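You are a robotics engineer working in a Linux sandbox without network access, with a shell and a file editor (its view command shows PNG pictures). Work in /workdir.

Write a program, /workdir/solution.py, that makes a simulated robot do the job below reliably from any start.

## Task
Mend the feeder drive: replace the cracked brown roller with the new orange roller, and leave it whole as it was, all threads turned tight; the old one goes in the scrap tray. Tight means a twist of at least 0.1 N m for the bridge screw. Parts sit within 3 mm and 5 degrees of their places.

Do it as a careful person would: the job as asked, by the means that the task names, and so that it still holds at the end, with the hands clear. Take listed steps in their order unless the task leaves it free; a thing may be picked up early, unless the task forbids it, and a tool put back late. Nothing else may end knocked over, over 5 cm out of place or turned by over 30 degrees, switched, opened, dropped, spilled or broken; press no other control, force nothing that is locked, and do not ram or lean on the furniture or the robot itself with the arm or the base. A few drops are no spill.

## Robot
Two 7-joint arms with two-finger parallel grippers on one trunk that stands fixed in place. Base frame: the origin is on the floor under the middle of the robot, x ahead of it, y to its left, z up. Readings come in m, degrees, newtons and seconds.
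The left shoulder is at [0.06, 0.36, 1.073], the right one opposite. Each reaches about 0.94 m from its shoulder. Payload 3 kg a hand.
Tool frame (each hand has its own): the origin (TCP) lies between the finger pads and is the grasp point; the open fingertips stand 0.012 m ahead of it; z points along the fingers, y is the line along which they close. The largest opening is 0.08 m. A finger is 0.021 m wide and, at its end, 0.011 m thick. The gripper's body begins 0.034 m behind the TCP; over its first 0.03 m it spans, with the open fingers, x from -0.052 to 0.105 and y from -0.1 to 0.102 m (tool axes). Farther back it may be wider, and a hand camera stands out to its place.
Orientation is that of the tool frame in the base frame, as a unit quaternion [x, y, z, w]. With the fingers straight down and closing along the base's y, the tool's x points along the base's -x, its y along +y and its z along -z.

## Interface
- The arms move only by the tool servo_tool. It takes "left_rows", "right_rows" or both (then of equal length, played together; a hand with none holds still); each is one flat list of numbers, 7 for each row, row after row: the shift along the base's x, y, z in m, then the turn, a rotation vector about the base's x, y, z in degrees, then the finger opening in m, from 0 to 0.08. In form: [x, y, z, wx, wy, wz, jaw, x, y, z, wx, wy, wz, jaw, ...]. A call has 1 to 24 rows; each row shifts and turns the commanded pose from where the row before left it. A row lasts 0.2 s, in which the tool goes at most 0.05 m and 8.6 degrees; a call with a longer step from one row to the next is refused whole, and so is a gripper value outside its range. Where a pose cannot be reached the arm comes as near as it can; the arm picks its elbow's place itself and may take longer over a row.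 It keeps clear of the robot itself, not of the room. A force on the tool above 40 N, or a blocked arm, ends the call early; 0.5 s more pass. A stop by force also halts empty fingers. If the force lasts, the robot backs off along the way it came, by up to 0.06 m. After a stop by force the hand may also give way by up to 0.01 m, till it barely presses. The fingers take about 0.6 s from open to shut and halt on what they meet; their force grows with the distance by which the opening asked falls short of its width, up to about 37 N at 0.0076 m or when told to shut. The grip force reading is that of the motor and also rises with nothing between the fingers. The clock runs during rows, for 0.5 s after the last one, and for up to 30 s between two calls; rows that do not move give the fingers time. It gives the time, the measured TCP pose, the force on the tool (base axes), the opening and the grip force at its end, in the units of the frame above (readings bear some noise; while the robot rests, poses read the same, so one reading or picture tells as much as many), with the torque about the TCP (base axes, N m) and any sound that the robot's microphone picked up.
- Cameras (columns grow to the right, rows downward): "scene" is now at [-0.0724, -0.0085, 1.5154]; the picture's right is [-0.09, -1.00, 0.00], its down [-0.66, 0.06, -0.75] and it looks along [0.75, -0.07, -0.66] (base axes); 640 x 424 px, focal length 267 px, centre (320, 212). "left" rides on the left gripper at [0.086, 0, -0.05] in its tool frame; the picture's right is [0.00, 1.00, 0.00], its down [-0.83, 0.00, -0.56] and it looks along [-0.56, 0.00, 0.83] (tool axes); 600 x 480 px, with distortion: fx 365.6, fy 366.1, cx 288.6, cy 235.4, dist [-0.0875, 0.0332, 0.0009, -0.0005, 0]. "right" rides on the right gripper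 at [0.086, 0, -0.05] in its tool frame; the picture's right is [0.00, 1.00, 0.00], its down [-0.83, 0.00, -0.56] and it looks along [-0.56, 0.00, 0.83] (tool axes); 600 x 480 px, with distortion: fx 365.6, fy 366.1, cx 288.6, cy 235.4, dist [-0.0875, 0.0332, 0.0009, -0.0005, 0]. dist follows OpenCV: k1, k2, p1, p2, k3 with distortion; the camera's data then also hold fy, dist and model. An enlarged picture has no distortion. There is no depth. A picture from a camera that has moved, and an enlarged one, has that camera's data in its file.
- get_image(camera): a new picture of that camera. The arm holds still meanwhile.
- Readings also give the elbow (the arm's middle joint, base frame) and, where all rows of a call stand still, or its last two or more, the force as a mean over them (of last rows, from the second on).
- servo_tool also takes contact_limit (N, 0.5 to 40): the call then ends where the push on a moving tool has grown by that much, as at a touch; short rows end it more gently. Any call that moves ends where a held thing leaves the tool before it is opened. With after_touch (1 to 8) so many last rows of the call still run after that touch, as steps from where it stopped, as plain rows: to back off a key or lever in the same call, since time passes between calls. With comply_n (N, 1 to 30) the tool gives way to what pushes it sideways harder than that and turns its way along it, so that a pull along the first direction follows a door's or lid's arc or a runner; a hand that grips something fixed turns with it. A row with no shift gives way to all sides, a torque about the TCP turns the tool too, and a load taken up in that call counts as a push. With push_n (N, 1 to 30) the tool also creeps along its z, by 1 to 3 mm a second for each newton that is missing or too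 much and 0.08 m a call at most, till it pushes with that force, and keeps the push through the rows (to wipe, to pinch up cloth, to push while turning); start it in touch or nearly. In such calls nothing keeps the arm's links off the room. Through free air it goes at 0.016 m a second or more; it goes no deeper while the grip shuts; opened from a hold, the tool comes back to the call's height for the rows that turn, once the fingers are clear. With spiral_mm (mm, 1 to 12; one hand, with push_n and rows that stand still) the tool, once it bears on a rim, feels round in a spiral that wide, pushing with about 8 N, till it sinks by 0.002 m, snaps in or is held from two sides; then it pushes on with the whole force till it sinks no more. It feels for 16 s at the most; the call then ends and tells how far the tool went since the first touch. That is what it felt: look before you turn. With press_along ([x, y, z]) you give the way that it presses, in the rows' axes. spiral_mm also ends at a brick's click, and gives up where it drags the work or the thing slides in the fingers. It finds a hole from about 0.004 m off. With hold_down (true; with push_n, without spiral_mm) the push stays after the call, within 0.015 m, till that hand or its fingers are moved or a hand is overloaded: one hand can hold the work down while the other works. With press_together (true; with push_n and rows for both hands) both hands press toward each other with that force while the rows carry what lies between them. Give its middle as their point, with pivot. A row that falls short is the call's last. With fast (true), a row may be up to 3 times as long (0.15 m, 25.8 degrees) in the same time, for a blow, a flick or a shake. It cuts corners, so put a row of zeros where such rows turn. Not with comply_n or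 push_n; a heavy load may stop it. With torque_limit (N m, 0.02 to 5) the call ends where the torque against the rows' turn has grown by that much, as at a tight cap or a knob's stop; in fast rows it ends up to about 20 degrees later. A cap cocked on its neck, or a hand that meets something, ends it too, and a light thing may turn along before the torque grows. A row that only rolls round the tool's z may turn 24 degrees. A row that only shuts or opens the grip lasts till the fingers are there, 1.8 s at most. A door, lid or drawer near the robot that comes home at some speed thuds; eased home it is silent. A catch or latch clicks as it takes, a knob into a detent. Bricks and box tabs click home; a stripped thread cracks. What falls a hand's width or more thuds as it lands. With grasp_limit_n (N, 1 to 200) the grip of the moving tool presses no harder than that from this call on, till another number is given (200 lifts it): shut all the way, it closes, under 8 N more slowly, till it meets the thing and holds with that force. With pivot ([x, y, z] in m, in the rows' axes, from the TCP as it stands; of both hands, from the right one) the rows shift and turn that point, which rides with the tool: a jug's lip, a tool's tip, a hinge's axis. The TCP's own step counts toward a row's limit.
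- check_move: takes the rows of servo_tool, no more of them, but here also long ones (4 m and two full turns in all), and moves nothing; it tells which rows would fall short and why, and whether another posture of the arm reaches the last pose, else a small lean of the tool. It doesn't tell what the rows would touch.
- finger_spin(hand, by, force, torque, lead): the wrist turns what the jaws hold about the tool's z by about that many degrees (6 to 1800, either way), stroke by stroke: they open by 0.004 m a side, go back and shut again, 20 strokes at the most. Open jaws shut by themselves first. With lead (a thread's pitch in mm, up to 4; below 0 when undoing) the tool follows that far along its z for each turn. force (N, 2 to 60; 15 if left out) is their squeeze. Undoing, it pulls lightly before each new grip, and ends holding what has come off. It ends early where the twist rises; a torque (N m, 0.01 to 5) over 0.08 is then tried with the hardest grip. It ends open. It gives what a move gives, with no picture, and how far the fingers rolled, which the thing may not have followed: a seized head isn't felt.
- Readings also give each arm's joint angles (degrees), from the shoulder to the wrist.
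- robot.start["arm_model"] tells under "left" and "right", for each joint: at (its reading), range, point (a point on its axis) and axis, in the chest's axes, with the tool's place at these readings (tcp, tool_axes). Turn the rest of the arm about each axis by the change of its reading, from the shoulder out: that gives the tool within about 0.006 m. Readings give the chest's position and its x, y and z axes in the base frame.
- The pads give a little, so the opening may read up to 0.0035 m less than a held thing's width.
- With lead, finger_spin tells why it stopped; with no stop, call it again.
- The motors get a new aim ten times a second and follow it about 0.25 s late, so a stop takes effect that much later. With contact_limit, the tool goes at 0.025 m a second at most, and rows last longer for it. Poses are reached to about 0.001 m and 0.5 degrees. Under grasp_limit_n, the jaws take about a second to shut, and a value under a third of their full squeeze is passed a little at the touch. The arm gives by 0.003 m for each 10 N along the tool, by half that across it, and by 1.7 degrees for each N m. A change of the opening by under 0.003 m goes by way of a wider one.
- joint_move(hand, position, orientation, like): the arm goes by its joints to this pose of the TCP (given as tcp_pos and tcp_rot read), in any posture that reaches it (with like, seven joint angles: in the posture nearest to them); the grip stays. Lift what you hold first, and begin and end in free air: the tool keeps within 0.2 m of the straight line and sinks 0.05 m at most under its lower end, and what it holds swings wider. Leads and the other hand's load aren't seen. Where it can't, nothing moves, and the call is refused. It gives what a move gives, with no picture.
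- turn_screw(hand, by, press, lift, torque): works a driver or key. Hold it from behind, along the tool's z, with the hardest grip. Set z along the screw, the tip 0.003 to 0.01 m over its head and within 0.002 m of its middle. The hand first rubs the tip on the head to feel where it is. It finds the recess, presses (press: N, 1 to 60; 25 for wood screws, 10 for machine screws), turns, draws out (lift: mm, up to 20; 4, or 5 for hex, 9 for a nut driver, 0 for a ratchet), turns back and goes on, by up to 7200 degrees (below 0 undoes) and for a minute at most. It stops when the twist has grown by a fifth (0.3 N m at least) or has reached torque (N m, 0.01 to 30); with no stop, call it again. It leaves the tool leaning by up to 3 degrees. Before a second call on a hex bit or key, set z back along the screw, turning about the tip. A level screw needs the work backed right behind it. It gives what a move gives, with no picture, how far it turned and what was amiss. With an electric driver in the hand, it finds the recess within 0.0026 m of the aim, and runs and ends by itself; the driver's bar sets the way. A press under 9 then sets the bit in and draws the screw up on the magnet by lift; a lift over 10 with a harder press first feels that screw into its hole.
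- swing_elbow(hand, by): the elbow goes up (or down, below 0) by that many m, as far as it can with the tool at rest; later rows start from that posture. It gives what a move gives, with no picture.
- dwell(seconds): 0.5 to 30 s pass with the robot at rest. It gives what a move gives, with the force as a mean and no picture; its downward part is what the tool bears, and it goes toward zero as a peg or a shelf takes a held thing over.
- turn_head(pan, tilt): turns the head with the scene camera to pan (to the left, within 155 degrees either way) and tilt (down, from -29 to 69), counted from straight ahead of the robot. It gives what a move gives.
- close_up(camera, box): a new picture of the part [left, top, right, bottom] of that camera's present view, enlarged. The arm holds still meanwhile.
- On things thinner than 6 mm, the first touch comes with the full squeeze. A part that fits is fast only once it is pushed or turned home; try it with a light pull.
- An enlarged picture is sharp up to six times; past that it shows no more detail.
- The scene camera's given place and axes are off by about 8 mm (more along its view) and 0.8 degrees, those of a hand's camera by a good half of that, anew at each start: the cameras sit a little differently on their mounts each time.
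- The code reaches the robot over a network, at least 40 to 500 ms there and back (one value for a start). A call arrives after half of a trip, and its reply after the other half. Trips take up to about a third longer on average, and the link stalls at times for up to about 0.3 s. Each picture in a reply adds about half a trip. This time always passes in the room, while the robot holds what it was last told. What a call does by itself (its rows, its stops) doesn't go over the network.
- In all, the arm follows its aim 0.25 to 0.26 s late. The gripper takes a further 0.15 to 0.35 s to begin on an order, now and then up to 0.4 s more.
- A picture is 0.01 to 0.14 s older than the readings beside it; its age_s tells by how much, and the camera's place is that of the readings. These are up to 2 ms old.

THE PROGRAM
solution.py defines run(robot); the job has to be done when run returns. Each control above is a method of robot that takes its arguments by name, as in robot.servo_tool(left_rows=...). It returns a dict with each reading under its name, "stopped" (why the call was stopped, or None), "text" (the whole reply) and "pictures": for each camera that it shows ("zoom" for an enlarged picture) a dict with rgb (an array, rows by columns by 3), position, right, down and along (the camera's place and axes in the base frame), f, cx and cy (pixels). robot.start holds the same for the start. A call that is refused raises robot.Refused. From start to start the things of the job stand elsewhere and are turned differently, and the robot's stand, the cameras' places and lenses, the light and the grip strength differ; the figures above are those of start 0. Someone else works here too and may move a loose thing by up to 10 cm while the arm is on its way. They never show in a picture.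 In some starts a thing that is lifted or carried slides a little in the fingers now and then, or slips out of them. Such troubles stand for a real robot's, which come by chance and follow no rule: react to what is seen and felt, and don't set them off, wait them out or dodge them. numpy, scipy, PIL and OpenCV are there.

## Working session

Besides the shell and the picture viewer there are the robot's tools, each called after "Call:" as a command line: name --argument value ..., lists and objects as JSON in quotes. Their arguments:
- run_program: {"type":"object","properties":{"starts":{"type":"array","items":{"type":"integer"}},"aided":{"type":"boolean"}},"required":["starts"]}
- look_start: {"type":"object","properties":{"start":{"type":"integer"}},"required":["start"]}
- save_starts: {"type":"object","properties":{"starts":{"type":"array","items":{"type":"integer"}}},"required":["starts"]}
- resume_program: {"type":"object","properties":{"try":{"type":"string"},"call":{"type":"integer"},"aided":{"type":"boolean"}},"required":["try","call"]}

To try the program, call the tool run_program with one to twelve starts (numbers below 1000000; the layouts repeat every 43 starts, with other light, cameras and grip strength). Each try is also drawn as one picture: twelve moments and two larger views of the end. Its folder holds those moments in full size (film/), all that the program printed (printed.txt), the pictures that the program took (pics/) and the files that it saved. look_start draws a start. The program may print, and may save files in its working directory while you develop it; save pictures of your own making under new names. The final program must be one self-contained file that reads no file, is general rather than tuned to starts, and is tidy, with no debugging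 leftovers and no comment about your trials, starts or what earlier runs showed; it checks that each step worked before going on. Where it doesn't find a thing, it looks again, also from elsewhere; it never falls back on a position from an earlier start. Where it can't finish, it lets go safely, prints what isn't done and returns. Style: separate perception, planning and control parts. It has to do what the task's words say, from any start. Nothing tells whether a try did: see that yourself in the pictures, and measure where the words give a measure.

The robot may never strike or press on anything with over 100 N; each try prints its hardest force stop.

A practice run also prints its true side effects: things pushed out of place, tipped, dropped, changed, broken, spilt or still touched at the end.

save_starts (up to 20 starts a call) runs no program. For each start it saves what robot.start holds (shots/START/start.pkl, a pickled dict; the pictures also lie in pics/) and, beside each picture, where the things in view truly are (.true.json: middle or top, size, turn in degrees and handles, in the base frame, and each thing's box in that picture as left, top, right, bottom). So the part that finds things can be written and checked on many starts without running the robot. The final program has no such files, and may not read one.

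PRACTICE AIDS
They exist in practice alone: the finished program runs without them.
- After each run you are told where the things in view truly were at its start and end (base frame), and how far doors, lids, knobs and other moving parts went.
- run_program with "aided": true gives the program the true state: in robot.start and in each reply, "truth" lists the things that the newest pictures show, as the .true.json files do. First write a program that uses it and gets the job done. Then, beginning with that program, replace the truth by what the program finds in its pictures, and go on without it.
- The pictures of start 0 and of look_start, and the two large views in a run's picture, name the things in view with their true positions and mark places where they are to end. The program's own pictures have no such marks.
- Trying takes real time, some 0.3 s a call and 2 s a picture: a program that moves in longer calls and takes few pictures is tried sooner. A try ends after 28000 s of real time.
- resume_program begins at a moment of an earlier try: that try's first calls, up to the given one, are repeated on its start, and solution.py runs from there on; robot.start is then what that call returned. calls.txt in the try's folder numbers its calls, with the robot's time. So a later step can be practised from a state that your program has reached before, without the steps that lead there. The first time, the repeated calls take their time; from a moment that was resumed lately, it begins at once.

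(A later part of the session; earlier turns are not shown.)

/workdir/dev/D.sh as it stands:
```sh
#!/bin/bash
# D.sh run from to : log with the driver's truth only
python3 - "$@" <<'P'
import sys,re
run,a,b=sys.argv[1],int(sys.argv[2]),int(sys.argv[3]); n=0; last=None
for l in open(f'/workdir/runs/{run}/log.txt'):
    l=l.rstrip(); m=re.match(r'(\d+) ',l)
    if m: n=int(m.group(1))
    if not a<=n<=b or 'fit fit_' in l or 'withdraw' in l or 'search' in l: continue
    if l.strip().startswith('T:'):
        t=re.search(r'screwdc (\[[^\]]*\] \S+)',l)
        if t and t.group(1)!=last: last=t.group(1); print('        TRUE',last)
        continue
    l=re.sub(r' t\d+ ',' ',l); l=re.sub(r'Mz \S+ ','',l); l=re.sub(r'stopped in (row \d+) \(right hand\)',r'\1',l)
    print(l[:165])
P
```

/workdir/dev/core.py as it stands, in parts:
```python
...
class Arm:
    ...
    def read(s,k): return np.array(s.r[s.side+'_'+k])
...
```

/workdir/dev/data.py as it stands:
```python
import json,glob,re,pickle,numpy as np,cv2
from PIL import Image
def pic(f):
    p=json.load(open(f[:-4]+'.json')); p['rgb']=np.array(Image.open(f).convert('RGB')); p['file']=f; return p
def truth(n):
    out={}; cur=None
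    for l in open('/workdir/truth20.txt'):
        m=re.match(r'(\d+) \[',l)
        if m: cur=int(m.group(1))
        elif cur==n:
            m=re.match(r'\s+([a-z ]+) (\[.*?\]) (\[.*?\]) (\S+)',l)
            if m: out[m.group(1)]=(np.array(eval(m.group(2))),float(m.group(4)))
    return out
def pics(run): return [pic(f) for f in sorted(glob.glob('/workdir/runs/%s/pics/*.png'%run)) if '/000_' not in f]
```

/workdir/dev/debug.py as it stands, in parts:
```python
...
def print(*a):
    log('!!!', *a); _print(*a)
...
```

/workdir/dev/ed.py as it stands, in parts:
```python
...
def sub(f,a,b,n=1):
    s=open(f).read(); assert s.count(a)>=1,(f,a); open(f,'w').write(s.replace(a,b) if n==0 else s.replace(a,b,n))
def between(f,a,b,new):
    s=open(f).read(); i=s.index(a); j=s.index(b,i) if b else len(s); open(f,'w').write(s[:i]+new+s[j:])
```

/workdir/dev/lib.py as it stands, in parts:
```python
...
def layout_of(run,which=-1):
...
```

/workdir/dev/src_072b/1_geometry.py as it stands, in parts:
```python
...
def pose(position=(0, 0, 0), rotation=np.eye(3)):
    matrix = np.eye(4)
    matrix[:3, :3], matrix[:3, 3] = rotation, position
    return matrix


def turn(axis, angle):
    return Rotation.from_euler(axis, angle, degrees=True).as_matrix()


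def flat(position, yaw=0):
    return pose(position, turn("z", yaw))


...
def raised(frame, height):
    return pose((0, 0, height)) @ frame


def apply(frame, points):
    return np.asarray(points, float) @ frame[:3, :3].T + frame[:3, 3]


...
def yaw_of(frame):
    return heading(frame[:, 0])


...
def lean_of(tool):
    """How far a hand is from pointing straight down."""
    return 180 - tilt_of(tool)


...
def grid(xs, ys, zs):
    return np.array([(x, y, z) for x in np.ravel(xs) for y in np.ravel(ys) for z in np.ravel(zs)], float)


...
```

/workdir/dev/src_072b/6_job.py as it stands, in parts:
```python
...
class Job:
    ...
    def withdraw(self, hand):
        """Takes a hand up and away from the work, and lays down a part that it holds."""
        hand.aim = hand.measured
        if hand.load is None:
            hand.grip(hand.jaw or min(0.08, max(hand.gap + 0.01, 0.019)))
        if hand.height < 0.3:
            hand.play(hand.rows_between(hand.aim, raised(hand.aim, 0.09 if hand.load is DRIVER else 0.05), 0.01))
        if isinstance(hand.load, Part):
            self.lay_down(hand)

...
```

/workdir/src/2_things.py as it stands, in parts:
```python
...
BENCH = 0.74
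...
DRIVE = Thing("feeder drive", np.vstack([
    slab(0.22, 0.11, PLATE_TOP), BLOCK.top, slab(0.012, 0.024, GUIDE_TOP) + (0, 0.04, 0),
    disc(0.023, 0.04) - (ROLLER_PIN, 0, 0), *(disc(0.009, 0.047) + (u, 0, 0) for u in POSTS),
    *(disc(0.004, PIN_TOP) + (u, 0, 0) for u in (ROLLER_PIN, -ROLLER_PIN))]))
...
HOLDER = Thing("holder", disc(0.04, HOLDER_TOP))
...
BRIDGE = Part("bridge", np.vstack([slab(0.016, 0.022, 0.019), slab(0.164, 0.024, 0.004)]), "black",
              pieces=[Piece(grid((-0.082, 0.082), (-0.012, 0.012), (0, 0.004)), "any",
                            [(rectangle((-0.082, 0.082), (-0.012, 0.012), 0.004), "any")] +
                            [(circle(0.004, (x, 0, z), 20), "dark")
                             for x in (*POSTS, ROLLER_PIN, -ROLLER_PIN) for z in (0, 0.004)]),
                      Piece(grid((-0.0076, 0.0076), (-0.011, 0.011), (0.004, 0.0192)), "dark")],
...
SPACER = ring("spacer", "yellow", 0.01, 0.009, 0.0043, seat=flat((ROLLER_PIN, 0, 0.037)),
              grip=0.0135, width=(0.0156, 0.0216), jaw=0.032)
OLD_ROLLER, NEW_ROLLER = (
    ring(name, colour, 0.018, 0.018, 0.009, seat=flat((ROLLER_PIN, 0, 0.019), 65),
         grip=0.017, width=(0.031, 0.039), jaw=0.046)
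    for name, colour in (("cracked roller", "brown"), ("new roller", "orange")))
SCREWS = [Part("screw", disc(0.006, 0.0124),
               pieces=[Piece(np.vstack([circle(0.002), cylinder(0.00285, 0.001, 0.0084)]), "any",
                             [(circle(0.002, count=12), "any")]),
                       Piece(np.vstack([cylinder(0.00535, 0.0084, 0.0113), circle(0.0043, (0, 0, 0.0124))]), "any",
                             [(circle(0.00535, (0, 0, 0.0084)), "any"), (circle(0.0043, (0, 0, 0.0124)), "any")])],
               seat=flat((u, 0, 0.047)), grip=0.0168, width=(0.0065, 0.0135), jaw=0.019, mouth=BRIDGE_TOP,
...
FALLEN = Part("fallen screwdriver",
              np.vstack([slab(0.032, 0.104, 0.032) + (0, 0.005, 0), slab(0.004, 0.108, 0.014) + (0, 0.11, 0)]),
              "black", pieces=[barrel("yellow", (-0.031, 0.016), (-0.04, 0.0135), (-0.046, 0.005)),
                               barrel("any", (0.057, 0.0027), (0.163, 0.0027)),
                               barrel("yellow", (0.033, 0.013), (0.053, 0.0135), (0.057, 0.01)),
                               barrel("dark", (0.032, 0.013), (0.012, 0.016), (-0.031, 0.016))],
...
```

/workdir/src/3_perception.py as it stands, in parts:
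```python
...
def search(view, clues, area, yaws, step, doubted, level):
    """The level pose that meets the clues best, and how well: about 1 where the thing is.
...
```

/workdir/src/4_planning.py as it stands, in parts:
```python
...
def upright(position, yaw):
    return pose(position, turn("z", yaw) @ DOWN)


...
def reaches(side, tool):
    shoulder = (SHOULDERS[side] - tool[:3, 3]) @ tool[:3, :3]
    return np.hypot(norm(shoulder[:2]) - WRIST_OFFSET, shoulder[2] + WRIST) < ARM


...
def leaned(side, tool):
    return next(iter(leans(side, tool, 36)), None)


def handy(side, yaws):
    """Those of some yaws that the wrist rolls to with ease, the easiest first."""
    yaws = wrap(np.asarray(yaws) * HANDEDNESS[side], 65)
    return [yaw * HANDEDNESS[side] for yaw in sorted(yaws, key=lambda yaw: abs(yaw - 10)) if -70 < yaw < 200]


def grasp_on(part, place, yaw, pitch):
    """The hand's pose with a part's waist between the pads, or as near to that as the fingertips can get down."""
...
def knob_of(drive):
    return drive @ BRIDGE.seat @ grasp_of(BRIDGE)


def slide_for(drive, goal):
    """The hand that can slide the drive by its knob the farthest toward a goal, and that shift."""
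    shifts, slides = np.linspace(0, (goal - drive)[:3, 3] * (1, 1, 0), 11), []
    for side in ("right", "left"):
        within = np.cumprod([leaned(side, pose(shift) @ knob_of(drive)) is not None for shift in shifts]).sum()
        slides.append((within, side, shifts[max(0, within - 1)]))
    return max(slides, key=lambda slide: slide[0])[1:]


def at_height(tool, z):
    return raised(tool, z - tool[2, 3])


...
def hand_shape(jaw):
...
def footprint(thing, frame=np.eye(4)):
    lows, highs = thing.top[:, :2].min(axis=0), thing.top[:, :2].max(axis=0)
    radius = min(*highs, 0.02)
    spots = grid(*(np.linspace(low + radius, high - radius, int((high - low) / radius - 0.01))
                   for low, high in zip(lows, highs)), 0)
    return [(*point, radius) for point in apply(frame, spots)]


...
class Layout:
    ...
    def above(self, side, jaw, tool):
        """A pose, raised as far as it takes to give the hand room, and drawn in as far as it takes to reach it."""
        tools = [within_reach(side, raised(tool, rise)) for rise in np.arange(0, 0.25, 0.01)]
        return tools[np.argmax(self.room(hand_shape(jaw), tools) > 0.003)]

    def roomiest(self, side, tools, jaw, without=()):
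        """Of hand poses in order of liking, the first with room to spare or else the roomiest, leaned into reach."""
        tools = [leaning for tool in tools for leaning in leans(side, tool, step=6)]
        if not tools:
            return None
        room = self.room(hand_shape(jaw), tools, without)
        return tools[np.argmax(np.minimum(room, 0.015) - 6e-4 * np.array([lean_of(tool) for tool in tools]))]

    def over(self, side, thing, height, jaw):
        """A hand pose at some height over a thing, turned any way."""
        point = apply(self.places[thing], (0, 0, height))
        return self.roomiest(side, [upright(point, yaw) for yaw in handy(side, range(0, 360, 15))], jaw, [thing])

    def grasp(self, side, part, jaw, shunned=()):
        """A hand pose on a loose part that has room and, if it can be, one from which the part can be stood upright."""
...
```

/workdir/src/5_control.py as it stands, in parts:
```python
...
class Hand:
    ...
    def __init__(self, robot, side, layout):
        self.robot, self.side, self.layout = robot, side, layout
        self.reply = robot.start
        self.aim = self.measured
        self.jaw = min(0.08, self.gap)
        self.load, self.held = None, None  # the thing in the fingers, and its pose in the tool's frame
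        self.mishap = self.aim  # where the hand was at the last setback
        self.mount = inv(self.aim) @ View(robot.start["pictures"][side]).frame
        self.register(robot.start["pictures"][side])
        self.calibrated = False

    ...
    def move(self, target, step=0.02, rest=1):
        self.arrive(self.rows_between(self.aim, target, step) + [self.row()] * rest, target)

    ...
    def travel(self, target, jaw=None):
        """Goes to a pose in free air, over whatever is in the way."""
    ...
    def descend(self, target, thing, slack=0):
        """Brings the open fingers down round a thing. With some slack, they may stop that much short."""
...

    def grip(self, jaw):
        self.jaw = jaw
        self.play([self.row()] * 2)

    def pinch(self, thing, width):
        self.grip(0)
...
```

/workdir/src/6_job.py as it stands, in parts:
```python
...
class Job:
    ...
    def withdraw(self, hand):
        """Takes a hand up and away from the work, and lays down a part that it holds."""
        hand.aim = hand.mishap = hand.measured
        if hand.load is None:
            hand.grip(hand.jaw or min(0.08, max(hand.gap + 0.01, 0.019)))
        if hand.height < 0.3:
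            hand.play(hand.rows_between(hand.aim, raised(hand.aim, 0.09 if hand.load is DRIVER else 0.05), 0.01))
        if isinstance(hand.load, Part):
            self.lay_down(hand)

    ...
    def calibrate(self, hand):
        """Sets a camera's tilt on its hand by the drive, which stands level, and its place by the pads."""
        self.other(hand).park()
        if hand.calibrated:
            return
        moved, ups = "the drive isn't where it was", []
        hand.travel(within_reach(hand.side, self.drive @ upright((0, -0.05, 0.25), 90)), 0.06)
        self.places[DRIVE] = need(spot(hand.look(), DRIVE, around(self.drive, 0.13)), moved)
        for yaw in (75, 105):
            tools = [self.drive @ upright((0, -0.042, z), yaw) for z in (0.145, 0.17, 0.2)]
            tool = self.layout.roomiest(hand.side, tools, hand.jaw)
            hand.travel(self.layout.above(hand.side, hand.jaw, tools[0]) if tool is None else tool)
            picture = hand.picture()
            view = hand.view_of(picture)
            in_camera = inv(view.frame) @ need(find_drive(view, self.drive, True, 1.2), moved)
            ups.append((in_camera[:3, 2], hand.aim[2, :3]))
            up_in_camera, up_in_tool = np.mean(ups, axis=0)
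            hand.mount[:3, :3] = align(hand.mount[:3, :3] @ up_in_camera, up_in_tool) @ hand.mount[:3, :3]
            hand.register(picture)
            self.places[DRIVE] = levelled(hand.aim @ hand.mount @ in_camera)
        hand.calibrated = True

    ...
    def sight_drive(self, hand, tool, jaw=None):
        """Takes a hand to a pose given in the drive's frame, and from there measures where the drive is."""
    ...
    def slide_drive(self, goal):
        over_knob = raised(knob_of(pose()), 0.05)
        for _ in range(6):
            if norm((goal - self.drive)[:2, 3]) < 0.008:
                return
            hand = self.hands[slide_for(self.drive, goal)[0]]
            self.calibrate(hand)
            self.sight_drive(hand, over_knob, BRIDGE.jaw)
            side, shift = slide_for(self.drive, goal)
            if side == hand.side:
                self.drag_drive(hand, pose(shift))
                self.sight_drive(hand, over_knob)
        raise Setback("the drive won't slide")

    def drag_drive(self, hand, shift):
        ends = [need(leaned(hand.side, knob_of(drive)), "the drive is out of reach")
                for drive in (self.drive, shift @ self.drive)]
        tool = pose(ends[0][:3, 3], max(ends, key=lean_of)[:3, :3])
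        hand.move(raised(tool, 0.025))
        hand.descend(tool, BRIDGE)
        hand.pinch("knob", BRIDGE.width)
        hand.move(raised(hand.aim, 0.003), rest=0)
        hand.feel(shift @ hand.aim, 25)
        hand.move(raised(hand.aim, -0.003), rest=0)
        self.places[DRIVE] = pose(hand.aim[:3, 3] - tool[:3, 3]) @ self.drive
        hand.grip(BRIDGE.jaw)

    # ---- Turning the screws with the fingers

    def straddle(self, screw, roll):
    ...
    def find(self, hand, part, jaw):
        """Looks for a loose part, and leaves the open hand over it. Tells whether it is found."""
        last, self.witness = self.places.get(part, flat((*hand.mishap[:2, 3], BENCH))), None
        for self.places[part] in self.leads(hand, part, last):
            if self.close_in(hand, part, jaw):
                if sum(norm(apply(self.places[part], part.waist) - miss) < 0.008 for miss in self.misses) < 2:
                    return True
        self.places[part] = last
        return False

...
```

```bash
cd /workdir; cp -r src dev/src_074; cat > /tmp/ed1.py <<'E'
exec(open('/workdir/dev/ed.py').read())
between(P,'def slide_for(drive, goal):','def at_height','''def slide_for(drive, goal):
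    """The hand that can slide the drive by its knob the farthest toward a goal with the least lean, and that shift."""
    shifts, slides = np.linspace(0, (goal - drive)[:3, 3] * (1, 1, 0), 11), []
    for side in ("right", "left"):
        tools = [leaned(side, pose(shift) @ knob_of(drive)) for shift in shifts]
        within = np.cumprod([tool is not None for tool in tools]).sum()
        lean = max([16] + [round(lean_of(tool)) for tool in tools[:within]])
        slides.append((within - lean / 40, side, shifts[max(0, within - 1)]))
    return max(slides, key=lambda slide: slide[0])[1:]


''')
sub(P,'''    def over(self, side, thing, height, jaw):''','''    def viewpoint(self, side, jaw, yaw=90):
        """A hand pose, in the drive's frame, from which the camera has all of the drive in view."""
        drive = self.places[DRIVE]
        tools = [drive @ upright((0, -0.042, z), yaw) for z in (0.145, 0.17, 0.2)]
        tool = self.roomiest(side, tools, jaw)
        return inv(drive) @ (self.above(side, jaw, tools[0]) if tool is None else tool)

    def over(self, side, thing, height, jaw):''')
sub(J,'''            tools = [self.drive @ upright((0, -0.042, z), yaw) for z in (0.145, 0.17, 0.2)]
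            tool = self.layout.roomiest(hand.side, tools, hand.jaw)
            hand.travel(self.layout.above(hand.side, hand.jaw, tools[0]) if tool is None else tool)
''','''            hand.travel(self.drive @ self.layout.viewpoint(hand.side, hand.jaw, yaw))
''')
sub(J,'''        over_knob = raised(knob_of(pose()), 0.05)
''','')
sub(J,'self.sight_drive(hand, over_knob, BRIDGE.jaw)','self.sight_drive(hand, self.layout.viewpoint(hand.side, BRIDGE.jaw), BRIDGE.jaw)')
sub(J,'self.sight_drive(hand, over_knob)','self.sight_drive(hand, self.layout.viewpoint(hand.side, BRIDGE.jaw))')
sub(J,'''        hand.move(raised(tool, 0.025))
        hand.descend(tool, BRIDGE)
''','''        hand.move(raised(tool, 0.05), rest=0)
        hand.move(raised(tool, 0.025))
        hand.descend(tool, BRIDGE)
''')
sub(J,'''        hand.grip(BRIDGE.jaw)

    # ---- Turning''','''        hand.grip(BRIDGE.jaw)
        hand.move(raised(hand.aim, 0.04), rest=0)

    # ---- Turning''')
# where things were lost
sub(J,'hand.aim = hand.mishap = hand.measured','hand.aim = hand.measured')
sub(J,'hand.mishap[:2, 3]','hand.parted[:2, 3]')
sub(C,"self.mishap = self.aim  # where the hand was at the last setback","self.parted = self.aim  # where the fingers last opened from a grip")
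sub(C,'''    def grip(self, jaw):
        self.jaw = jaw
''','''    def grip(self, jaw):
        if self.jaw == 0:
            self.parted = self.aim
        self.jaw = jaw
''')
E
python3 /tmp/ed1.py; grep -n mishap src/*.py; sed -n 40,108p src/1_geometry.py; ls runs | tail -30; ls runs/*/clutter.npy | wc -l
```

```text
def raised(frame, height):
    return pose((0, 0, height)) @ frame


def apply(frame, points):
    return np.asarray(points, float) @ frame[:3, :3].T + frame[:3, 3]


def heading(vector):
    return np.degrees(np.arctan2(vector[1], vector[0]))


def yaw_of(frame):
    return heading(frame[:, 0])


def tilt_of(frame):
    return np.degrees(np.arccos(np.clip(frame[2, 2], -1, 1)))


def pitch_of(tool):
    """How far a hand is tipped about the fingers' closing line."""
    return np.degrees(np.arctan2(tool[2, 0], -tool[2, 2]))


def lean_of(tool):
    """How far a hand is from pointing straight down."""
    return 180 - tilt_of(tool)


def is_flat(frame):
    return abs(frame[2, 2]) > 0.999


def is_inverted(frame):
    return frame[2, 2] < -0.6


def levelled(frame):
    return flat(frame[:3, 3], yaw_of(frame))


def wrap(angle, middle=0, period=360):
    return (angle - middle + period / 2) % period + middle - period / 2


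def align(source, target):
    """The smallest rotation that turns one direction into another."""
    return Rotation.align_vectors([target], [source])[0].as_matrix()


def grid(xs, ys, zs):
    return np.array([(x, y, z) for x in np.ravel(xs) for y in np.ravel(ys) for z in np.ravel(zs)], float)


def rectangle(xs, ys, z):
    return grid(xs, ys, z)[[0, 2, 3, 1]]


def circle(radius, centre=(0, 0, 0), count=32):
    angles = np.linspace(0, 2 * np.pi, count, endpoint=False)
    return radius * np.c_[np.cos(angles), np.sin(angles), np.zeros(count)] + centre


def cylinder(radius, bottom, top):
    return np.vstack([circle(radius, (0, 0, bottom)), circle(radius, (0, 0, top))])


067_start23
067_start24
067_start25
068_start10
068_start21
068_start8
069_start10
069_start21
070_start10
070_start23
071_start10
071_start26
071_start27
071_start28
072_start26
072_start28
072_start47
072_start7
073_start29
073_start30
073_start31
073_start32
073_start33
073_start34
074_start21
074_start26
074_start29
074_start30
074_start32
074_start33
135
```

```bash
cd /workdir; dev/D.sh 074_start33 38 101 | grep -v "fit \|holder" | cut -c1-150 | head -70
```

```text
38 r ready_driver.measure_tip.move [ 811.5 -378.6  947.5] y15/0.1 F [-0.4, -0.6, -1.2] g 0.0288 j-8,45,10
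39 r tighten.sight_drive.travel [ 778.2 -332.3 1028.6] y8/0.4 F [0.1, -0.5, 0.0] g 0.0348 j-5,33,10
40 r sight_drive.travel.grip [ 778.3 -331.9 1028.7] y8/0.4 F [0.3, 0.1, 0.7] g 0.0001 j-5,33,10
!!! dropped screwdriver 40
!!! Trying to tighten the screws: the screwdriver slipped (emulated)
44 r take_driver.sight_driver.travel [ 783.6 -299.6  982.2] y15/0.2 F [0.6, 0.2, 0.5] g 0.0602 j-3,37,11
45 get_image right ready_driver.take_driver.sight_driver
        TRUE [893, -338, 755] -148.0/0
46 r find.leads.travel [ 747.7 -331.6  934.8] y-0/0.4 F [0.4, 0.3, -0.3] g 0.0797 j-4,33,8
47 get_image right grab.find.leads
      locate fallen screwdriver (array([ 938.7, -307.1,  756.7]), 'y120/0 q0.38')
      locate fallen screwdriver (array([ 939.1, -306.2,  756.7]), 'y120/0 q0.35')
48 r find.close_in.travel [ 901.7 -328.8  907.8] y30/32.1 F [-0.1, -0.5, 0.4] g 0.05 j-14,56,22
49 get_image right grab.find.close_in
50 r pick_up.grab.travel [ 904.2 -331.9  789.2] y32/32.0 F [0.0, 0.7, 0.2] g 0.05 j-13,71,22
51 r pick_up.grab.feel [ 903.8 -333.   784.2] y32/31.9 F [0.4, 0.3, 2.5] g 0.05 j-13,72,22 row 4: touch
!!! Trying to tighten the screws: something is in the way of the fallen screwdriver
55 r take_driver.sight_driver.travel [ 778.  -302.6  984. ] y15/0.3 F [-0.3, 0.8, 1.0] g 0.0601 j-3,36,10
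56 get_image right ready_driver.take_driver.sight_driver
57 r find.close_in.travel [ 904.7 -330.9  905.1] y32/31.6 F [-0.6, -0.6, -0.4] g 0.05 j-14,57,22
58 get_image right grab.find.close_in
59 r pick_up.grab.travel [ 904.9 -329.2  791.7] y32/32.0 F [-0.1, -0.3, 0.4] g 0.05 j-13,70,22
60 r pick_up.grab.feel [ 904.1 -330.1  786.2] y32/32.0 F [-0.1, 0.4, 0.7] g 0.05 j-12,71,22 row 3: touch
!!! Trying to tighten the screws: something is in the way of the fallen screwdriver
64 r take_driver.sight_driver.travel [ 776.2 -304.1  982.7] y15/0.3 F [-0.2, 0.4, -0.1] g 0.06 j-3,35,10
65 get_image right ready_driver.take_driver.sight_driver
66 r find.close_in.travel [ 904.2 -332.3  906.2] y31/31.9 F [-0.1, -0.2, 2.2] g 0.05 j-14,57,22
67 get_image right grab.find.close_in
68 r pick_up.grab.travel [ 904.6 -327.7  792.9] y32/31.8 F [0.6, -0.4, -0.4] g 0.05 j-12,70,21
69 r pick_up.grab.feel [ 906.  -329.4  783.4] y32/31.5 F [0.7, -0.4, 1.4] g 0.05 j-12,72,21 row 5: touch
!!! Trying to tighten the screws: something is in the way of the fallen screwdriver
73 r take_driver.sight_driver.travel [ 777.3 -301.3  981. ] y15/0.6 F [-0.1, -0.6, -0.7] g 0.0601 j-2,36,9
74 get_image right ready_driver.take_driver.sight_driver
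75 r find.close_in.travel [ 901.9 -329.2  906.2] y32/31.9 F [0.1, 0.5, -0.6] g 0.0499 j-14,56,22
76 get_image right grab.find.close_in
77 r pick_up.grab.travel [ 905.1 -330.4  788.7] y32/32.0 F [-0.6, -0.3, 0.5] g 0.0499 j-12,71,21
78 r pick_up.grab.feel [ 905.3 -330.7  781. ] y31/31.9 F [1.7, 0.5, 0.7] g 0.0499 j-12,72,21 row 4: touch
!!! Trying to tighten the screws: something is in the way of the fallen screwdriver
82 r take_driver.sight_driver.travel [ 780.3 -301.4  983.1] y15/0.4 F [0.1, -0.8, 0.2] g 0.06 j-2,36,9
83 get_image right ready_driver.take_driver.sight_driver
84 r find.close_in.travel [ 902.6 -328.7  908.5] y31/31.9 F [-0.2, 0.2, 0.4] g 0.0501 j-14,57,21
85 get_image right grab.find.close_in
86 r pick_up.grab.travel [ 905.8 -331.1  790.2] y31/32.1 F [0.2, 0.7, 0.1] g 0.0501 j-12,71,21
87 r pick_up.grab.feel [ 906.4 -331.   781.5] y31/31.8 F [0.7, -0.1, 1.4] g 0.0501 j-12,72,21 row 5: touch
!!! Trying to tighten the screws: something is in the way of the fallen screwdriver
91 r take_driver.sight_driver.travel [ 775.4 -300.2  982. ] y15/0.2 F [-0.1, 0.0, -0.3] g 0.0601 j-2,35,9
92 get_image right ready_driver.take_driver.sight_driver
93 r find.close_in.travel [ 868.7 -351.7  908.8] y31/16.0 F [0.2, -0.1, 0.7] g 0.05 j-10,53,14
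94 get_image right grab.find.close_in
95 r pick_up.grab.travel [ 872.2 -351.   802.2] y33/16.3 F [-0.4, -0.3, -0.2] g 0.05 j-9,65,13
96 r pick_up.grab.feel [ 873.2 -350.2  785. ] y33/16.2 F [0.3, 0.2, 0.4] g 0.05 j-9,67,13 row 6: touch
!!! Trying to tighten the screws: something is in the way of the fallen screwdriver
===== 96 take the hands away
100 r leave.travel [ 448.7 -451.6 1081.5] y0/0.4 F [0.4, 0.3, 0.7] g 0.05 j-21,-27,7
101 r leave.travel [ 448.2 -451.4 1080.7] y0/0.3 F [-0.3, 0.2, 0.2] g 0.05 j-21,-27,7
!!! Not done: tighten the screws; put the screwdriver back
```

```bash
cd /workdir; ls runs/074_start33 runs/074_start33/film; python3 - <<'E'
from PIL import Image
import glob
fs=sorted(glob.glob('/workdir/runs/074_start33/film/*.png'))
print([Image.open(f).size for f in fs[:2]])
E
```

```text
runs/074_start33:
calls.txt
clutter.npy
film
film.png
log.txt
meta.pkl
pics
printed.txt
solution.py

runs/074_start33/film:
00_0s.png
01_10s.png
02_32s.png
03_46s.png
04_62s.png
05_81s.png
06_93s.png
07_118s.png
08_133s.png
09_149s.png
10_181s.png
11_199s.png
[(640, 400), (640, 400)]
```

View /workdir/runs/074_start33/film.png

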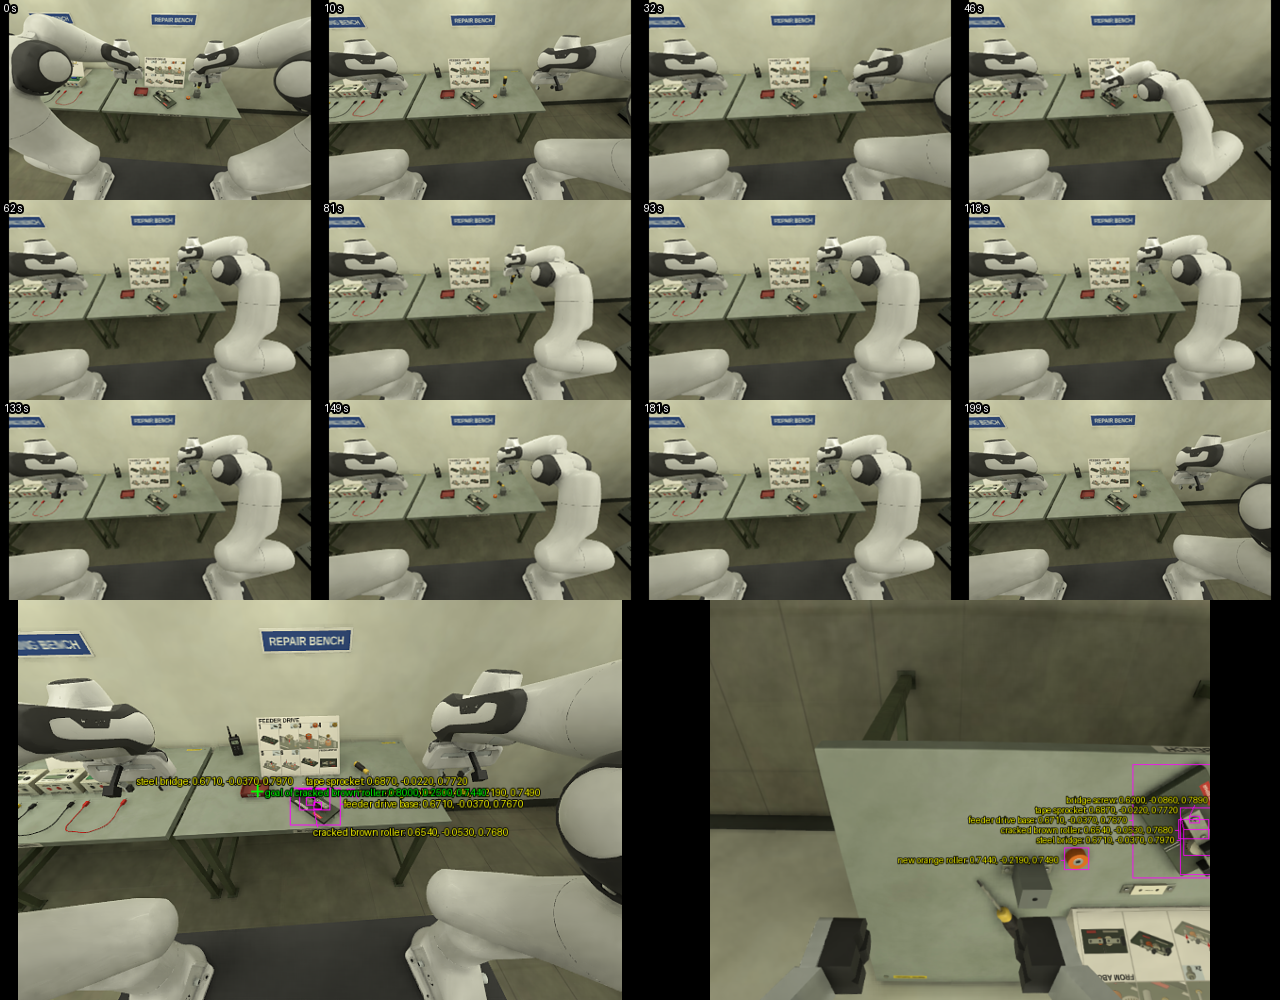

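```bash
cd /workdir; cat > dev/t50.py <<'E'
exec(open('/workdir/dev/lib.py').read())
import time, collections
runs=['073_start29','073_start30','073_start31','073_start32','073_start33','073_start34','072_start26','072_start7','071_start10','071_start27','070_start23','069_start21','068_start8']
rng=np.random.default_rng(1); cases=[]
for r in runs:
    try:
        meta=pickle.load(open(f'/workdir/runs/{r}/meta.pkl','rb')); ks=sorted(meta)
        i=[j for j,k in enumerate(ks) if 'measure_tip' in meta[k]['who']][0]
    except Exception as e: continue
    L=layout_of(r,i)
    if HOLDER not in L.places: continue
    L.places.pop(NEW_ROLLER,None); L.places.pop(OLD_ROLLER,None); L.stack[:]=[NEW_ROLLER,SPACER,BRIDGE,*SCREWS]
    a,b=L.places[HOLDER][:3,3],L.places[DRIVE][:3,3]; n=0
    while n<14:
        tip=a+(b-a)*rng.uniform(0,1.1)+rng.normal(0,.04,3); yaw=rng.uniform(0,360)
        place=flat((*tip[:2],BENCH),yaw)@pose((0,-.164,0))
        if L.room(footprint(FALLEN)[:3]+[(0,y,0,.003) for y in np.arange(.05,.165,.01)],[place],slack=0)[0]<0.0 : continue
        cases.append((r,L,place)); n+=1
pickle.dump([(r,p) for r,_,p in cases],open('/tmp/cases.pkl','wb'))
res=[]; t0=time.time()
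for r,L,place in cases:
    L.places[FALLEN]=place; best=(-1,None)
    for side in ('right','left'):
        g=L.grasp(side,FALLEN,.05)
        if g is None: continue
        room=L.room(hand_shape(.05),[g],[FALLEN],BENCH,.002)[0]
        if room>best[0]: best=(room,side,apply(inv(place),g[:3,3])[1])
        if side=='right' and room>-0.004: break
    res.append(best); del L.places[FALLEN]
R=np.array([b[0] for b in res]); print(len(R),'time',(time.time()-t0)/len(R))
for th in (0.003,0,-.004,-.01,-.02,-.5): print(th,(R>th).mean().round(3))
print(collections.Counter((b[1],round(b[2],2)>.06) for b in res if b[0]>-.004))
for (r,L,p),b in zip(cases,res):
    if b[0]<-.004: print(r,p[:2,3],round(yaw_of(p)+90),L.places[HOLDER][:2,3],b)
E
python3 dev/t50.py
```

```text
126 time 0.061857639797150143
0.003 0.706
0 0.738
-0.004 0.762
-0.01 0.81
-0.02 0.897
-0.5 0.96
Counter({('right', np.False_): 74, ('right', np.True_): 19, ('left', np.False_): 3})
073_start29 [ 0.9162 -0.2962] 123 [ 0.7711 -0.303 ] (-1, None)
073_start29 [ 0.8413 -0.198 ] 216 [ 0.7711 -0.303 ] (np.float64(-0.004586187348508904), 'right', np.float64(-0.018208357187189494))
073_start30 [ 0.7679 -0.0107] -89 [ 0.7836 -0.4013] (np.float64(-0.023972243622680058), 'right', np.float64(-0.01820835718718951))
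073_start30 [0.712  0.1188] -75 [ 0.7836 -0.4013] (np.float64(-0.009999999999999998), 'left', np.float64(-0.022643788179992692))
073_start30 [ 0.8751 -0.3819] 147 [ 0.7836 -0.4013] (np.float64(-0.017), 'right', np.float64(0.11344447521751577))
073_start31 [ 0.8603 -0.2188] 171 [ 0.7833 -0.3017] (np.float64(-0.00664466094067262), 'right', np.float64(0.11344447521751577))
073_start32 [ 0.8875 -0.2493] 251 [ 0.7828 -0.4022] (np.float64(-0.020000000000000004), 'right', np.float64(0.08264378817999271))
073_start32 [ 0.8969 -0.2809] 247 [ 0.7828 -0.4022] (np.float64(-0.022000000000000002), 'right', np.float64(0.0826437881799927))
073_start32 [ 0.8877 -0.3943] 149 [ 0.7828 -0.4022] (np.float64(-0.015074175964327478), 'right', np.float64(0.0026437881799927787))
073_start32 [ 0.9012 -0.4624] 123 [ 0.7828 -0.4022] (np.float64(-0.023972243622680058), 'right', np.float64(0.0426437881799927))
073_start32 [ 0.7843 -0.1764] -84 [ 0.7828 -0.4022] (np.float64(-0.012845240525773498), 'right', np.float64(0.0826437881799928))
073_start33 [0.8129 0.0249] 245 [ 0.7832 -0.3026] (np.float64(-0.012845240525773498), 'right', np.float64(0.11344447521751577))
073_start34 [ 0.8303 -0.1578] 232 [ 0.7804 -0.3024] (np.float64(-0.019188611699158108), 'right', np.float64(0.040000000000000036))
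073_start34 [ 0.9089 -0.3638] 122 [ 0.7804 -0.3024] (np.float64(-0.042), 'right', np.float64(0.11179164281281062))
073_start34 [0.8346 0.0733] 229 [ 0.7804 -0.3024] (np.float64(-0.015), 'right', np.float64(0.04344447521751593))
072_start26 [ 1.0572 -0.2015] 169 [ 0.8345 -0.2526] (-1, None)
072_start26 [ 0.9814 -0.1855] 148 [ 0.8345 -0.2526] (-1, None)
072_start26 [ 0.9431 -0.1106] 193 [ 0.8345 -0.2526] (np.float64(-0.017), 'right', np.float64(0.08264378817999285))
072_start26 [ 0.9225 -0.2659] 123 [ 0.8345 -0.2526] (-1, None)
072_start26 [ 0.9338 -0.1375] 184 [ 0.8345 -0.2526] (np.float64(-0.019639320225002106), 'right', np.float64(0.04344447521751582))
072_start26 [ 0.964  -0.1257] 207 [ 0.8345 -0.2526] (np.float64(-0.019188611699158108), 'right', np.float64(0.08344447521751586))
072_start7 [ 0.9294 -0.2428] 161 [ 0.7819 -0.3025] (np.float64(-0.006999999999999999), 'right', np.float64(0.0426437881799927))
072_start7 [ 0.9326 -0.3427] 120 [ 0.7819 -0.3025] (-1, None)
072_start7 [ 0.8382 -0.2242] 208 [ 0.7819 -0.3025] (np.float64(-0.025074175964327473), 'right', np.float64(0.03909537484375958))
072_start7 [ 0.9241 -0.1998] 174 [ 0.7819 -0.3025] (np.float64(-0.00664466094067262), 'right', np.float64(0.04344447521751571))
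071_start27 [ 0.8917 -0.3903] 122 [ 0.783  -0.3527] (np.float64(-0.034928932188134525), 'right', np.float64(0.023444475217515914))
071_start27 [ 0.8876 -0.3646] 136 [ 0.783  -0.3527] (np.float64(-0.017), 'right', np.float64(0.0026437881799925567))
071_start27 [ 0.9372 -0.3043] 145 [ 0.783  -0.3527] (np.float64(-0.006999999999999999), 'right', np.float64(0.11344447521751588))
071_start27 [ 0.8098 -0.1711] -83 [ 0.783  -0.3527] (np.float64(-0.012000000000000004), 'right', np.float64(0.019095374843759616))
071_start27 [ 0.8936 -0.2995] 155 [ 0.783  -0.3527] (np.float64(-0.020786796564403576), 'right', np.float64(0.11344447521751566))
```

```bash
cd /workdir; cat > dev/t51.py <<'E'
exec(open('/workdir/dev/lib.py').read())
import time, collections
cases=pickle.load(open('/tmp/cases.pkl','rb')); Ls={}
for r in {c[0] for c in cases}:
    meta=pickle.load(open(f'/workdir/runs/{r}/meta.pkl','rb')); ks=sorted(meta)
    i=[j for j,k in enumerate(ks) if 'measure_tip' in meta[k]['who']][0]
    L=Ls[r]=layout_of(r,i); L.places.pop(NEW_ROLLER,None); L.places.pop(OLD_ROLLER,None); L.stack[:]=[NEW_ROLLER,SPACER,BRIDGE,*SCREWS]
def best(L,place,side,slides,offs,rolls,narrow,rises=(0,)):
    out=-1,None
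    for slide in slides:
        thin=slide>.06
        for off in offs[thin]:
            jaw=((0.0055 if thin else 0.032)/np.cos(np.radians(off))+0.021*abs(np.tan(np.radians(off)))+.014) if narrow else .05
            tools=[]
            for yaw,pitch,roll in product(handy(side,yaw_of(place)+off+np.array([90,270])),range(-32,33,8),rolls):
                t=grasp_on(FALLEN,place@pose((0,slide,0)),yaw,pitch)@pose(rotation=turn('x',roll))
                t=raised(t,max(0,BENCH+.0005-apply(t,grid((-.0105,.0105),(-jaw/2-.011,jaw/2+.011),.012))[:,2].min()))
                for z in rises:
                    if reaches(side,raised(t,z)): tools.append(raised(t,z))
            if tools:
                room=L.room(hand_shape(jaw),tools,[FALLEN],BENCH,.002).max()
                if room>out[0]: out=room,(slide,off)
    return out
S0=(0,.02,-.02,.04,.08,.11); S1=S0+(.14,)
V={'now':(S0,((0,),(0,)),(0,),0),'narrow':(S1,((0,),(0,)),(0,),1),'off':(S1,((0,20,-20),(0,20,-20,40,-40)),(0,),1),'off60':(S1,((0,20,-20),(0,20,-20,40,-40,58,-58)),(0,),1),
 'roll':(S1,((0,),(0,)),(0,14,-14),1),'both':(S1,((0,20,-20),(0,20,-20,40,-40)),(0,14,-14),1)}
hard=[]
for r,p in cases:
    Ls[r].places[FALLEN]=p
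    if best(Ls[r],p,'right',*V['now'])[0]<0: hard.append((r,p))
print(len(hard),len(cases))
for k,v in V.items():
    R=[];t0=time.time()
    for r,p in hard:
        Ls[r].places[FALLEN]=p; R.append(best(Ls[r],p,'right',*v)[0])
    R=np.array(R); print(k,[(th,int((R<=th).sum())) for th in (.003,0,-.004,-.01)],(time.time()-t0)/len(R))
for (r,p),x in zip(hard,R):
    if x<-.002: print(r,p[:2,3],round(yaw_of(p)+90),Ls[r].places[HOLDER][:2,3],x)
E
python3 dev/t51.py
```

```text
34 126
now [(0.003, 34), (0, 34), (-0.004, 31), (-0.01, 26)] 0.11537262972663431
narrow [(0.003, 29), (0, 27), (-0.004, 24), (-0.01, 17)] 0.14026056317722096
off [(0.003, 15), (0, 10), (-0.004, 7), (-0.01, 5)] 0.6146045081755694
off60 [(0.003, 10), (0, 7), (-0.004, 4), (-0.01, 4)] 0.7941602328244377
roll [(0.003, 15), (0, 13), (-0.004, 8), (-0.01, 5)] 0.40161247113171744
both [(0.003, 5), (0, 2), (-0.004, 2), (-0.01, 2)] 1.7247106608222513
072_start26 [ 1.0572 -0.2015] 169 [ 0.8345 -0.2526] -1.0
072_start26 [ 0.964  -0.1257] 207 [ 0.8345 -0.2526] -0.019188611699158108
```

```bash
cd /workdir; grep -H "retrieve_driver.*grip\|grab.grip" runs/07*/log.txt runs/06*/log.txt | awk '{for(i=1;i<=NF;i++) if($i=="g") print $1,$(i+1)}' | awk '$2<0.008' | head -30; echo; for r in 074_start29 074_start30 074_start32 073_start29 073_start30 073_start32 073_start31; do echo == $r; grep "holster_driver.feel\|grab.grip\|^!!!" runs/$r/log.txt | python3 -c "
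import sys,re
first=None;last=None;n=0
for l in sys.stdin:
    if l.startswith('!!!') or 'grab.grip' in l:
        if first is not None: print('  tries',n,'first',first,'last',last, yl); first=None
        if 'grab' in l: print(re.sub(r'F.*Mz \S+','',l.strip())[:110])
        elif 'driver' in l: print(l.strip())
        continue
    p=[float(x) for x in re.search(r'\[([^\]]*)\]',l).group(1).split()]
    if first is None: first=p;n=0; yl=re.search(r' y\S+',l).group(0)
    n+=.5; last=p
    if 'touch' not in l and p[2]<first[2]-20 or p[2]<first[2]-30: print('  tries',n,'first',first,'last',last,yl); first=None
" | tail -22; done
```

```text
runs/070_start23/log.txt:222 0.0
runs/070_start23/log.txt:233 0.0
runs/074_start30/log.txt:217 0.0048
runs/074_start30/log.txt:232 0.0048
runs/074_start30/log.txt:242 0.0048
runs/074_start30/log.txt:258 0.0047
runs/066_start0/log.txt:261 0.0001
runs/066_start0/log.txt:349 0.0
runs/066_start0/log.txt:418 0.0
runs/066_start0/log.txt:532 0.0
runs/066_start10/log.txt:151 0.0001
runs/066_start10/log.txt:160 0.0
runs/066_start10/log.txt:799 0.0

== 074_start29
!!! dropped screwdriver 23
!!! Trying to tighten the screws: the screwdriver slipped (emulated)
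40 r pick_up.grab.grip t105 [ 917.4 -354.2  755.6] y190/31.9  g 0.024 j-16,81,29
51 r pick_up.grab.grip t136 [ 729.3 -444.5  757.4] y10/8.1  g 0.0283 j-12,52,7
  tries 20.0 first [780.8, -303.5, 946.1] last [784.3, -297.3, 969.0]  y-46/77.3
!!! Trying to tighten the screws: the screwdriver doesn't go into its holder
130 r pick_up.grab.grip t281 [ 786.6 -454.1  756.5] y-46/16.0  g 0.028 j2,70,-21
  tries 1.5 first [780.2, -302.0, 945.8] last [780.7, -301.5, 907.9]  y-45/70.1
!!! dropped screwdriver 151
!!! Trying to tighten the screws: the screwdriver slipped (emulated)
!!! Trying to tighten the screws: something is in the way of the fallen screwdriver
!!! Trying to tighten the screws: something is in the way of the fallen screwdriver
!!! Trying to tighten the screws: something is in the way of the fallen screwdriver
!!! Trying to tighten the screws: something is in the way of the fallen screwdriver
!!! Not done: tighten the screws; put the screwdriver back
== 074_start30
!!! dropped screwdriver 26
!!! Trying to tighten the screws: the screwdriver slipped (emulated)
39 r pick_up.grab.grip t97 [ 893.6 -490.6  756.3] y175/24.0  g 0.0235 j-22,76,22
55 r pick_up.grab.grip t139 [ 766.4 -594.3  753.2] y-66/7.7  g 0.0291 j-11,65,-14
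65 r pick_up.grab.grip t161 [ 748.4 -560.2  757.9] y-66/24.0  g 0.0294 j-16,69,-8
  tries 0.5 first [778.1, -402.6, 929.8] last [778.1, -402.6, 929.8]  y-53/61.9
!!! dropped screwdriver 85
!!! Trying to tighten the screws: the screwdriver slipped (emulated)
101 r pick_up.grab.grip t246 [ 597.  -579.8  759.8] y68/23.9  g 0.033 j-27,38,1
  tries 20.0 first [779.8, -402.8, 970.6] last [771.4, -405.6, 988.1]  y126/61.7
!!! Trying to tighten the screws: the screwdriver doesn't go into its holder
182 r pick_up.grab.grip t400 [ 701.2 -517.8  756.7] y97/24.0  g 0.0327 j-20,51,2
  tries 0.5 first [778.1, -401.2, 925.8] last [778.1, -401.2, 925.8]  y127/62.2
!!! dropped screwdriver 205
!!! Trying to tighten the screws: the screwdriver slipped (emulated)
217 r pick_up.grab.grip t483 [ 755.4 -535.8  757.2] y108/8.0  g 0.0048 j-5,54,-9
232 r pick_up.grab.grip t524 [ 787.3 -554.1  756. ] y-42/8.2  g 0.0048 j5,63,-26
242 r pick_up.grab.grip t547 [ 787.  -560.1  757.7] y-43/8.1  g 0.0048 j5,63,-26
258 r pick_up.grab.grip t588 [ 777.5 -558.2  757.5] y-44/7.8  g 0.0047 j5,61,-25
  tries 5.5 first [779.0, -400.4, 857.9] last [775.5, -398.5, 824.4]  y126/71.4
  tries 0.5 first [777.7, -401.5, 923.2] last [777.7, -401.5, 923.2]  y15/3.9
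== 074_start32
!!! dropped screwdriver 39
!!! Trying to tighten the screws: the screwdriver slipped (emulated)
62 r pick_up.grab.grip t166 [ 588.1 -314.1  755.9] y22/15.8  g 0.0237 j-2,33,10
72 r pick_up.grab.grip t190 [ 608.5 -472.   756.1] y51/24.1  g 0.0292 j-32,36,19
  tries 0.5 first [777.0, -399.6, 927.2] last [777.0, -399.6, 927.2]  y126/62.4
!!! dropped screwdriver 95
!!! Trying to tighten the screws: the screwdriver slipped (emulated)
!!! Trying to tighten the screws: something is in the way of the fallen screwdriver
123 r pick_up.grab.grip t334 [ 785.8 -275.   763.7] y43/16.1  g 0.0275 j12,68,-6
  tries 13.5 first [782.1, -398.7, 950.6] last [782.8, -405.6, 904.8]  y-53/67.1
!!! dropped screwdriver 187
!!! Trying to tighten the screws: the screwdriver slipped (emulated)
199 r pick_up.grab.grip t520 [793.6 -48.1 757.1] y79/15.8  g 0.0328 j17,69,7
210 r pick_up.grab.grip t549 [ 614.9 -376.3  755.3] y109/23.8  g 0.0332 j6,35,-7
  tries 20.0 first [781.2, -402.6, 973.0] last [785.4, -398.3, 990.9]  y-53/63.1
!!! Trying to tighten the screws: the screwdriver doesn't go into its holder
289 r pick_up.grab.grip t729 [ 707.2 -546.7  756.8] y-54/24.0  g 0.0332 j-14,60,-7
  tries 2.5 first [781.1, -403.1, 974.2] last [777.2, -401.7, 928.7]  y-53/62.3
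  tries 1.0 first [780.1, -400.2, 935.3] last [779.2, -401.3, 924.1]  y15/17.9
== 073_start29
158 l pick_up.grab.grip t314 [ 629.  -187.4  756.6] y-15/7.9  g 0.0345 j38,67,10
175 r pick_up.grab.grip t355 [ 707.9 -272.5  756. ] y-15/8.2  g 0.0345 j4,44,3
186 r pick_up.grab.grip t379 [ 720.6 -483.8  757. ] y15/0.4  g 0.0349 j-20,49,10
198 r pick_up.grab.grip t404 [ 706.9 -339.7  755.6] y30/24.1  g 0.0347 j-24,47,22
208 r pick_up.grab.grip t423 [ 704.1 -468.4  756.1] y30/0.3  g 0.0351 j-31,49,23
227 r pick_up.grab.grip t460 [ 660.1 -335.7  754.3] y15/0.1  g 0.0186 j-18,42,20
245 r pick_up.grab.grip t488 [ 795.3 -169.7  760.3] y-55/0.1  g 0.0155 j8,64,10
260 r pick_up.grab.grip t518 [ 702.8 -409.1  758.7] y15/0.1  g 0.0097 j-22,46,18
325 r pick_up.grab.grip t634 [ 690.9 -212.5  756.5] y-60/0.2  g 0.0096 j10,45,3
!!! Trying to tighten the screws: the screwdriver slipped out of the fingers
  tries 0.5 first [778.8, -301.5, 932.6] last [778.8, -301.5, 932.6]  y15/2.8
== 073_start30
158 l pick_up.grab.grip t312 [ 628.7 -211.4  756.2] y-75/15.9  g 0.0349 j35,69,14
176 r pick_up.grab.grip t355 [ 716.  -301.2  760. ] y-30/0.2  g 0.0339 j-12,48,19
202 r pick_up.grab.grip t393 [ 718.5 -202.   755.7] y75/0.0  g 0.0188 j-16,56,34
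219 r pick_up.grab.grip t421 [ 645.8 -379.2  760.9] y14/0.3  g 0.0151 j-26,40,23
233 r pick_up.grab.grip t445 [ 704.9 -233.   758. ] y45/0.2  g 0.0094 j-14,50,27
307 r pick_up.grab.grip t566 [ 644.  -258.5  755.9] y16/0.2  g 0.0098 j-9,40,18
!!! Trying to tighten the screws: the screwdriver slipped out of the fingers
!!! Trying to tighten the screws: can't find the fallen screwdriver
!!! Trying to tighten the screws: can't find the fallen screwdriver
!!! Not done: tighten the screws; put the screwdriver back; put the drive back in its place
== 073_start32
176 l pick_up.grab.grip t411 [719.1   8.  756.4] y15/0.3  g 0.0344 j34,62,-8
195 r pick_up.grab.grip t462 [ 825.2 -279.   757. ] y30/0.1  g 0.035 j-2,68,14
208 r pick_up.grab.grip t489 [ 630.  -335.   753.9] y30/0.6  g 0.0179 j-13,37,13
250 r pick_up.grab.grip t558 [ 781.8 -560.1  761.3] y32/0.2  g 0.0157 j-22,61,9
269 r pick_up.grab.grip t601 [ 693.6 -483.1  756.9] y15/0.3  g 0.0097 j-18,45,7
285 r pick_up.grab.grip t641 [ 660.8 -498.2  755.7] y5/24.3  g 0.0098 j-13,51,2
299 r pick_up.grab.grip t679 [ 623.8 -491.1  756.6] y-41/32.0  g 0.0095 j24,46,-32
309 r pick_up.grab.grip t702 [ 631.3 -502.4  756.6] y15/0.5  g 0.0097 j-18,38,4
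378 r pick_up.grab.grip t846 [ 645.7 -396.   756.9] y15/0.3  g 0.0095 j-6,37,2
!!! Trying to put the screwdriver back: the screwdriver slipped out of the fingers
== 073_start31
158 l pick_up.grab.grip t352 [ 647.7 -185.4  756.8] y-60/8.3  g 0.0343 j37,70,10
175 r pick_up.grab.grip t400 [ 654.5 -263.3  756.7] y-60/0.0  g 0.0345 j6,40,4
190 r pick_up.grab.grip t438 [619.  -90.9 781.1] y105/16.2  g 0.034 j-22,52,45
207 r pick_up.grab.grip t483 [ 688.1 -552.   757.7] y45/0.4  g 0.0342 j-42,51,28
233 r pick_up.grab.grip t531 [ 719.8 -185.7  752.4] y75/0.1  g 0.0186 j-13,57,33
246 r pick_up.grab.grip t558 [ 678.4 -395.2  764. ] y13/0.2  g 0.0152 j-25,43,21
260 r pick_up.grab.grip t588 [ 780.2 -154.6  756.9] y-60/0.4  g 0.0096 j10,62,9
322 r pick_up.grab.grip t711 [ 691.2 -214.7  756.8] y-30/0.3  g 0.0093 j0,46,13
  tries 0.5 first [777.2, -301.3, 922.2] last [777.2, -301.3, 922.2]  y16/2.3
```

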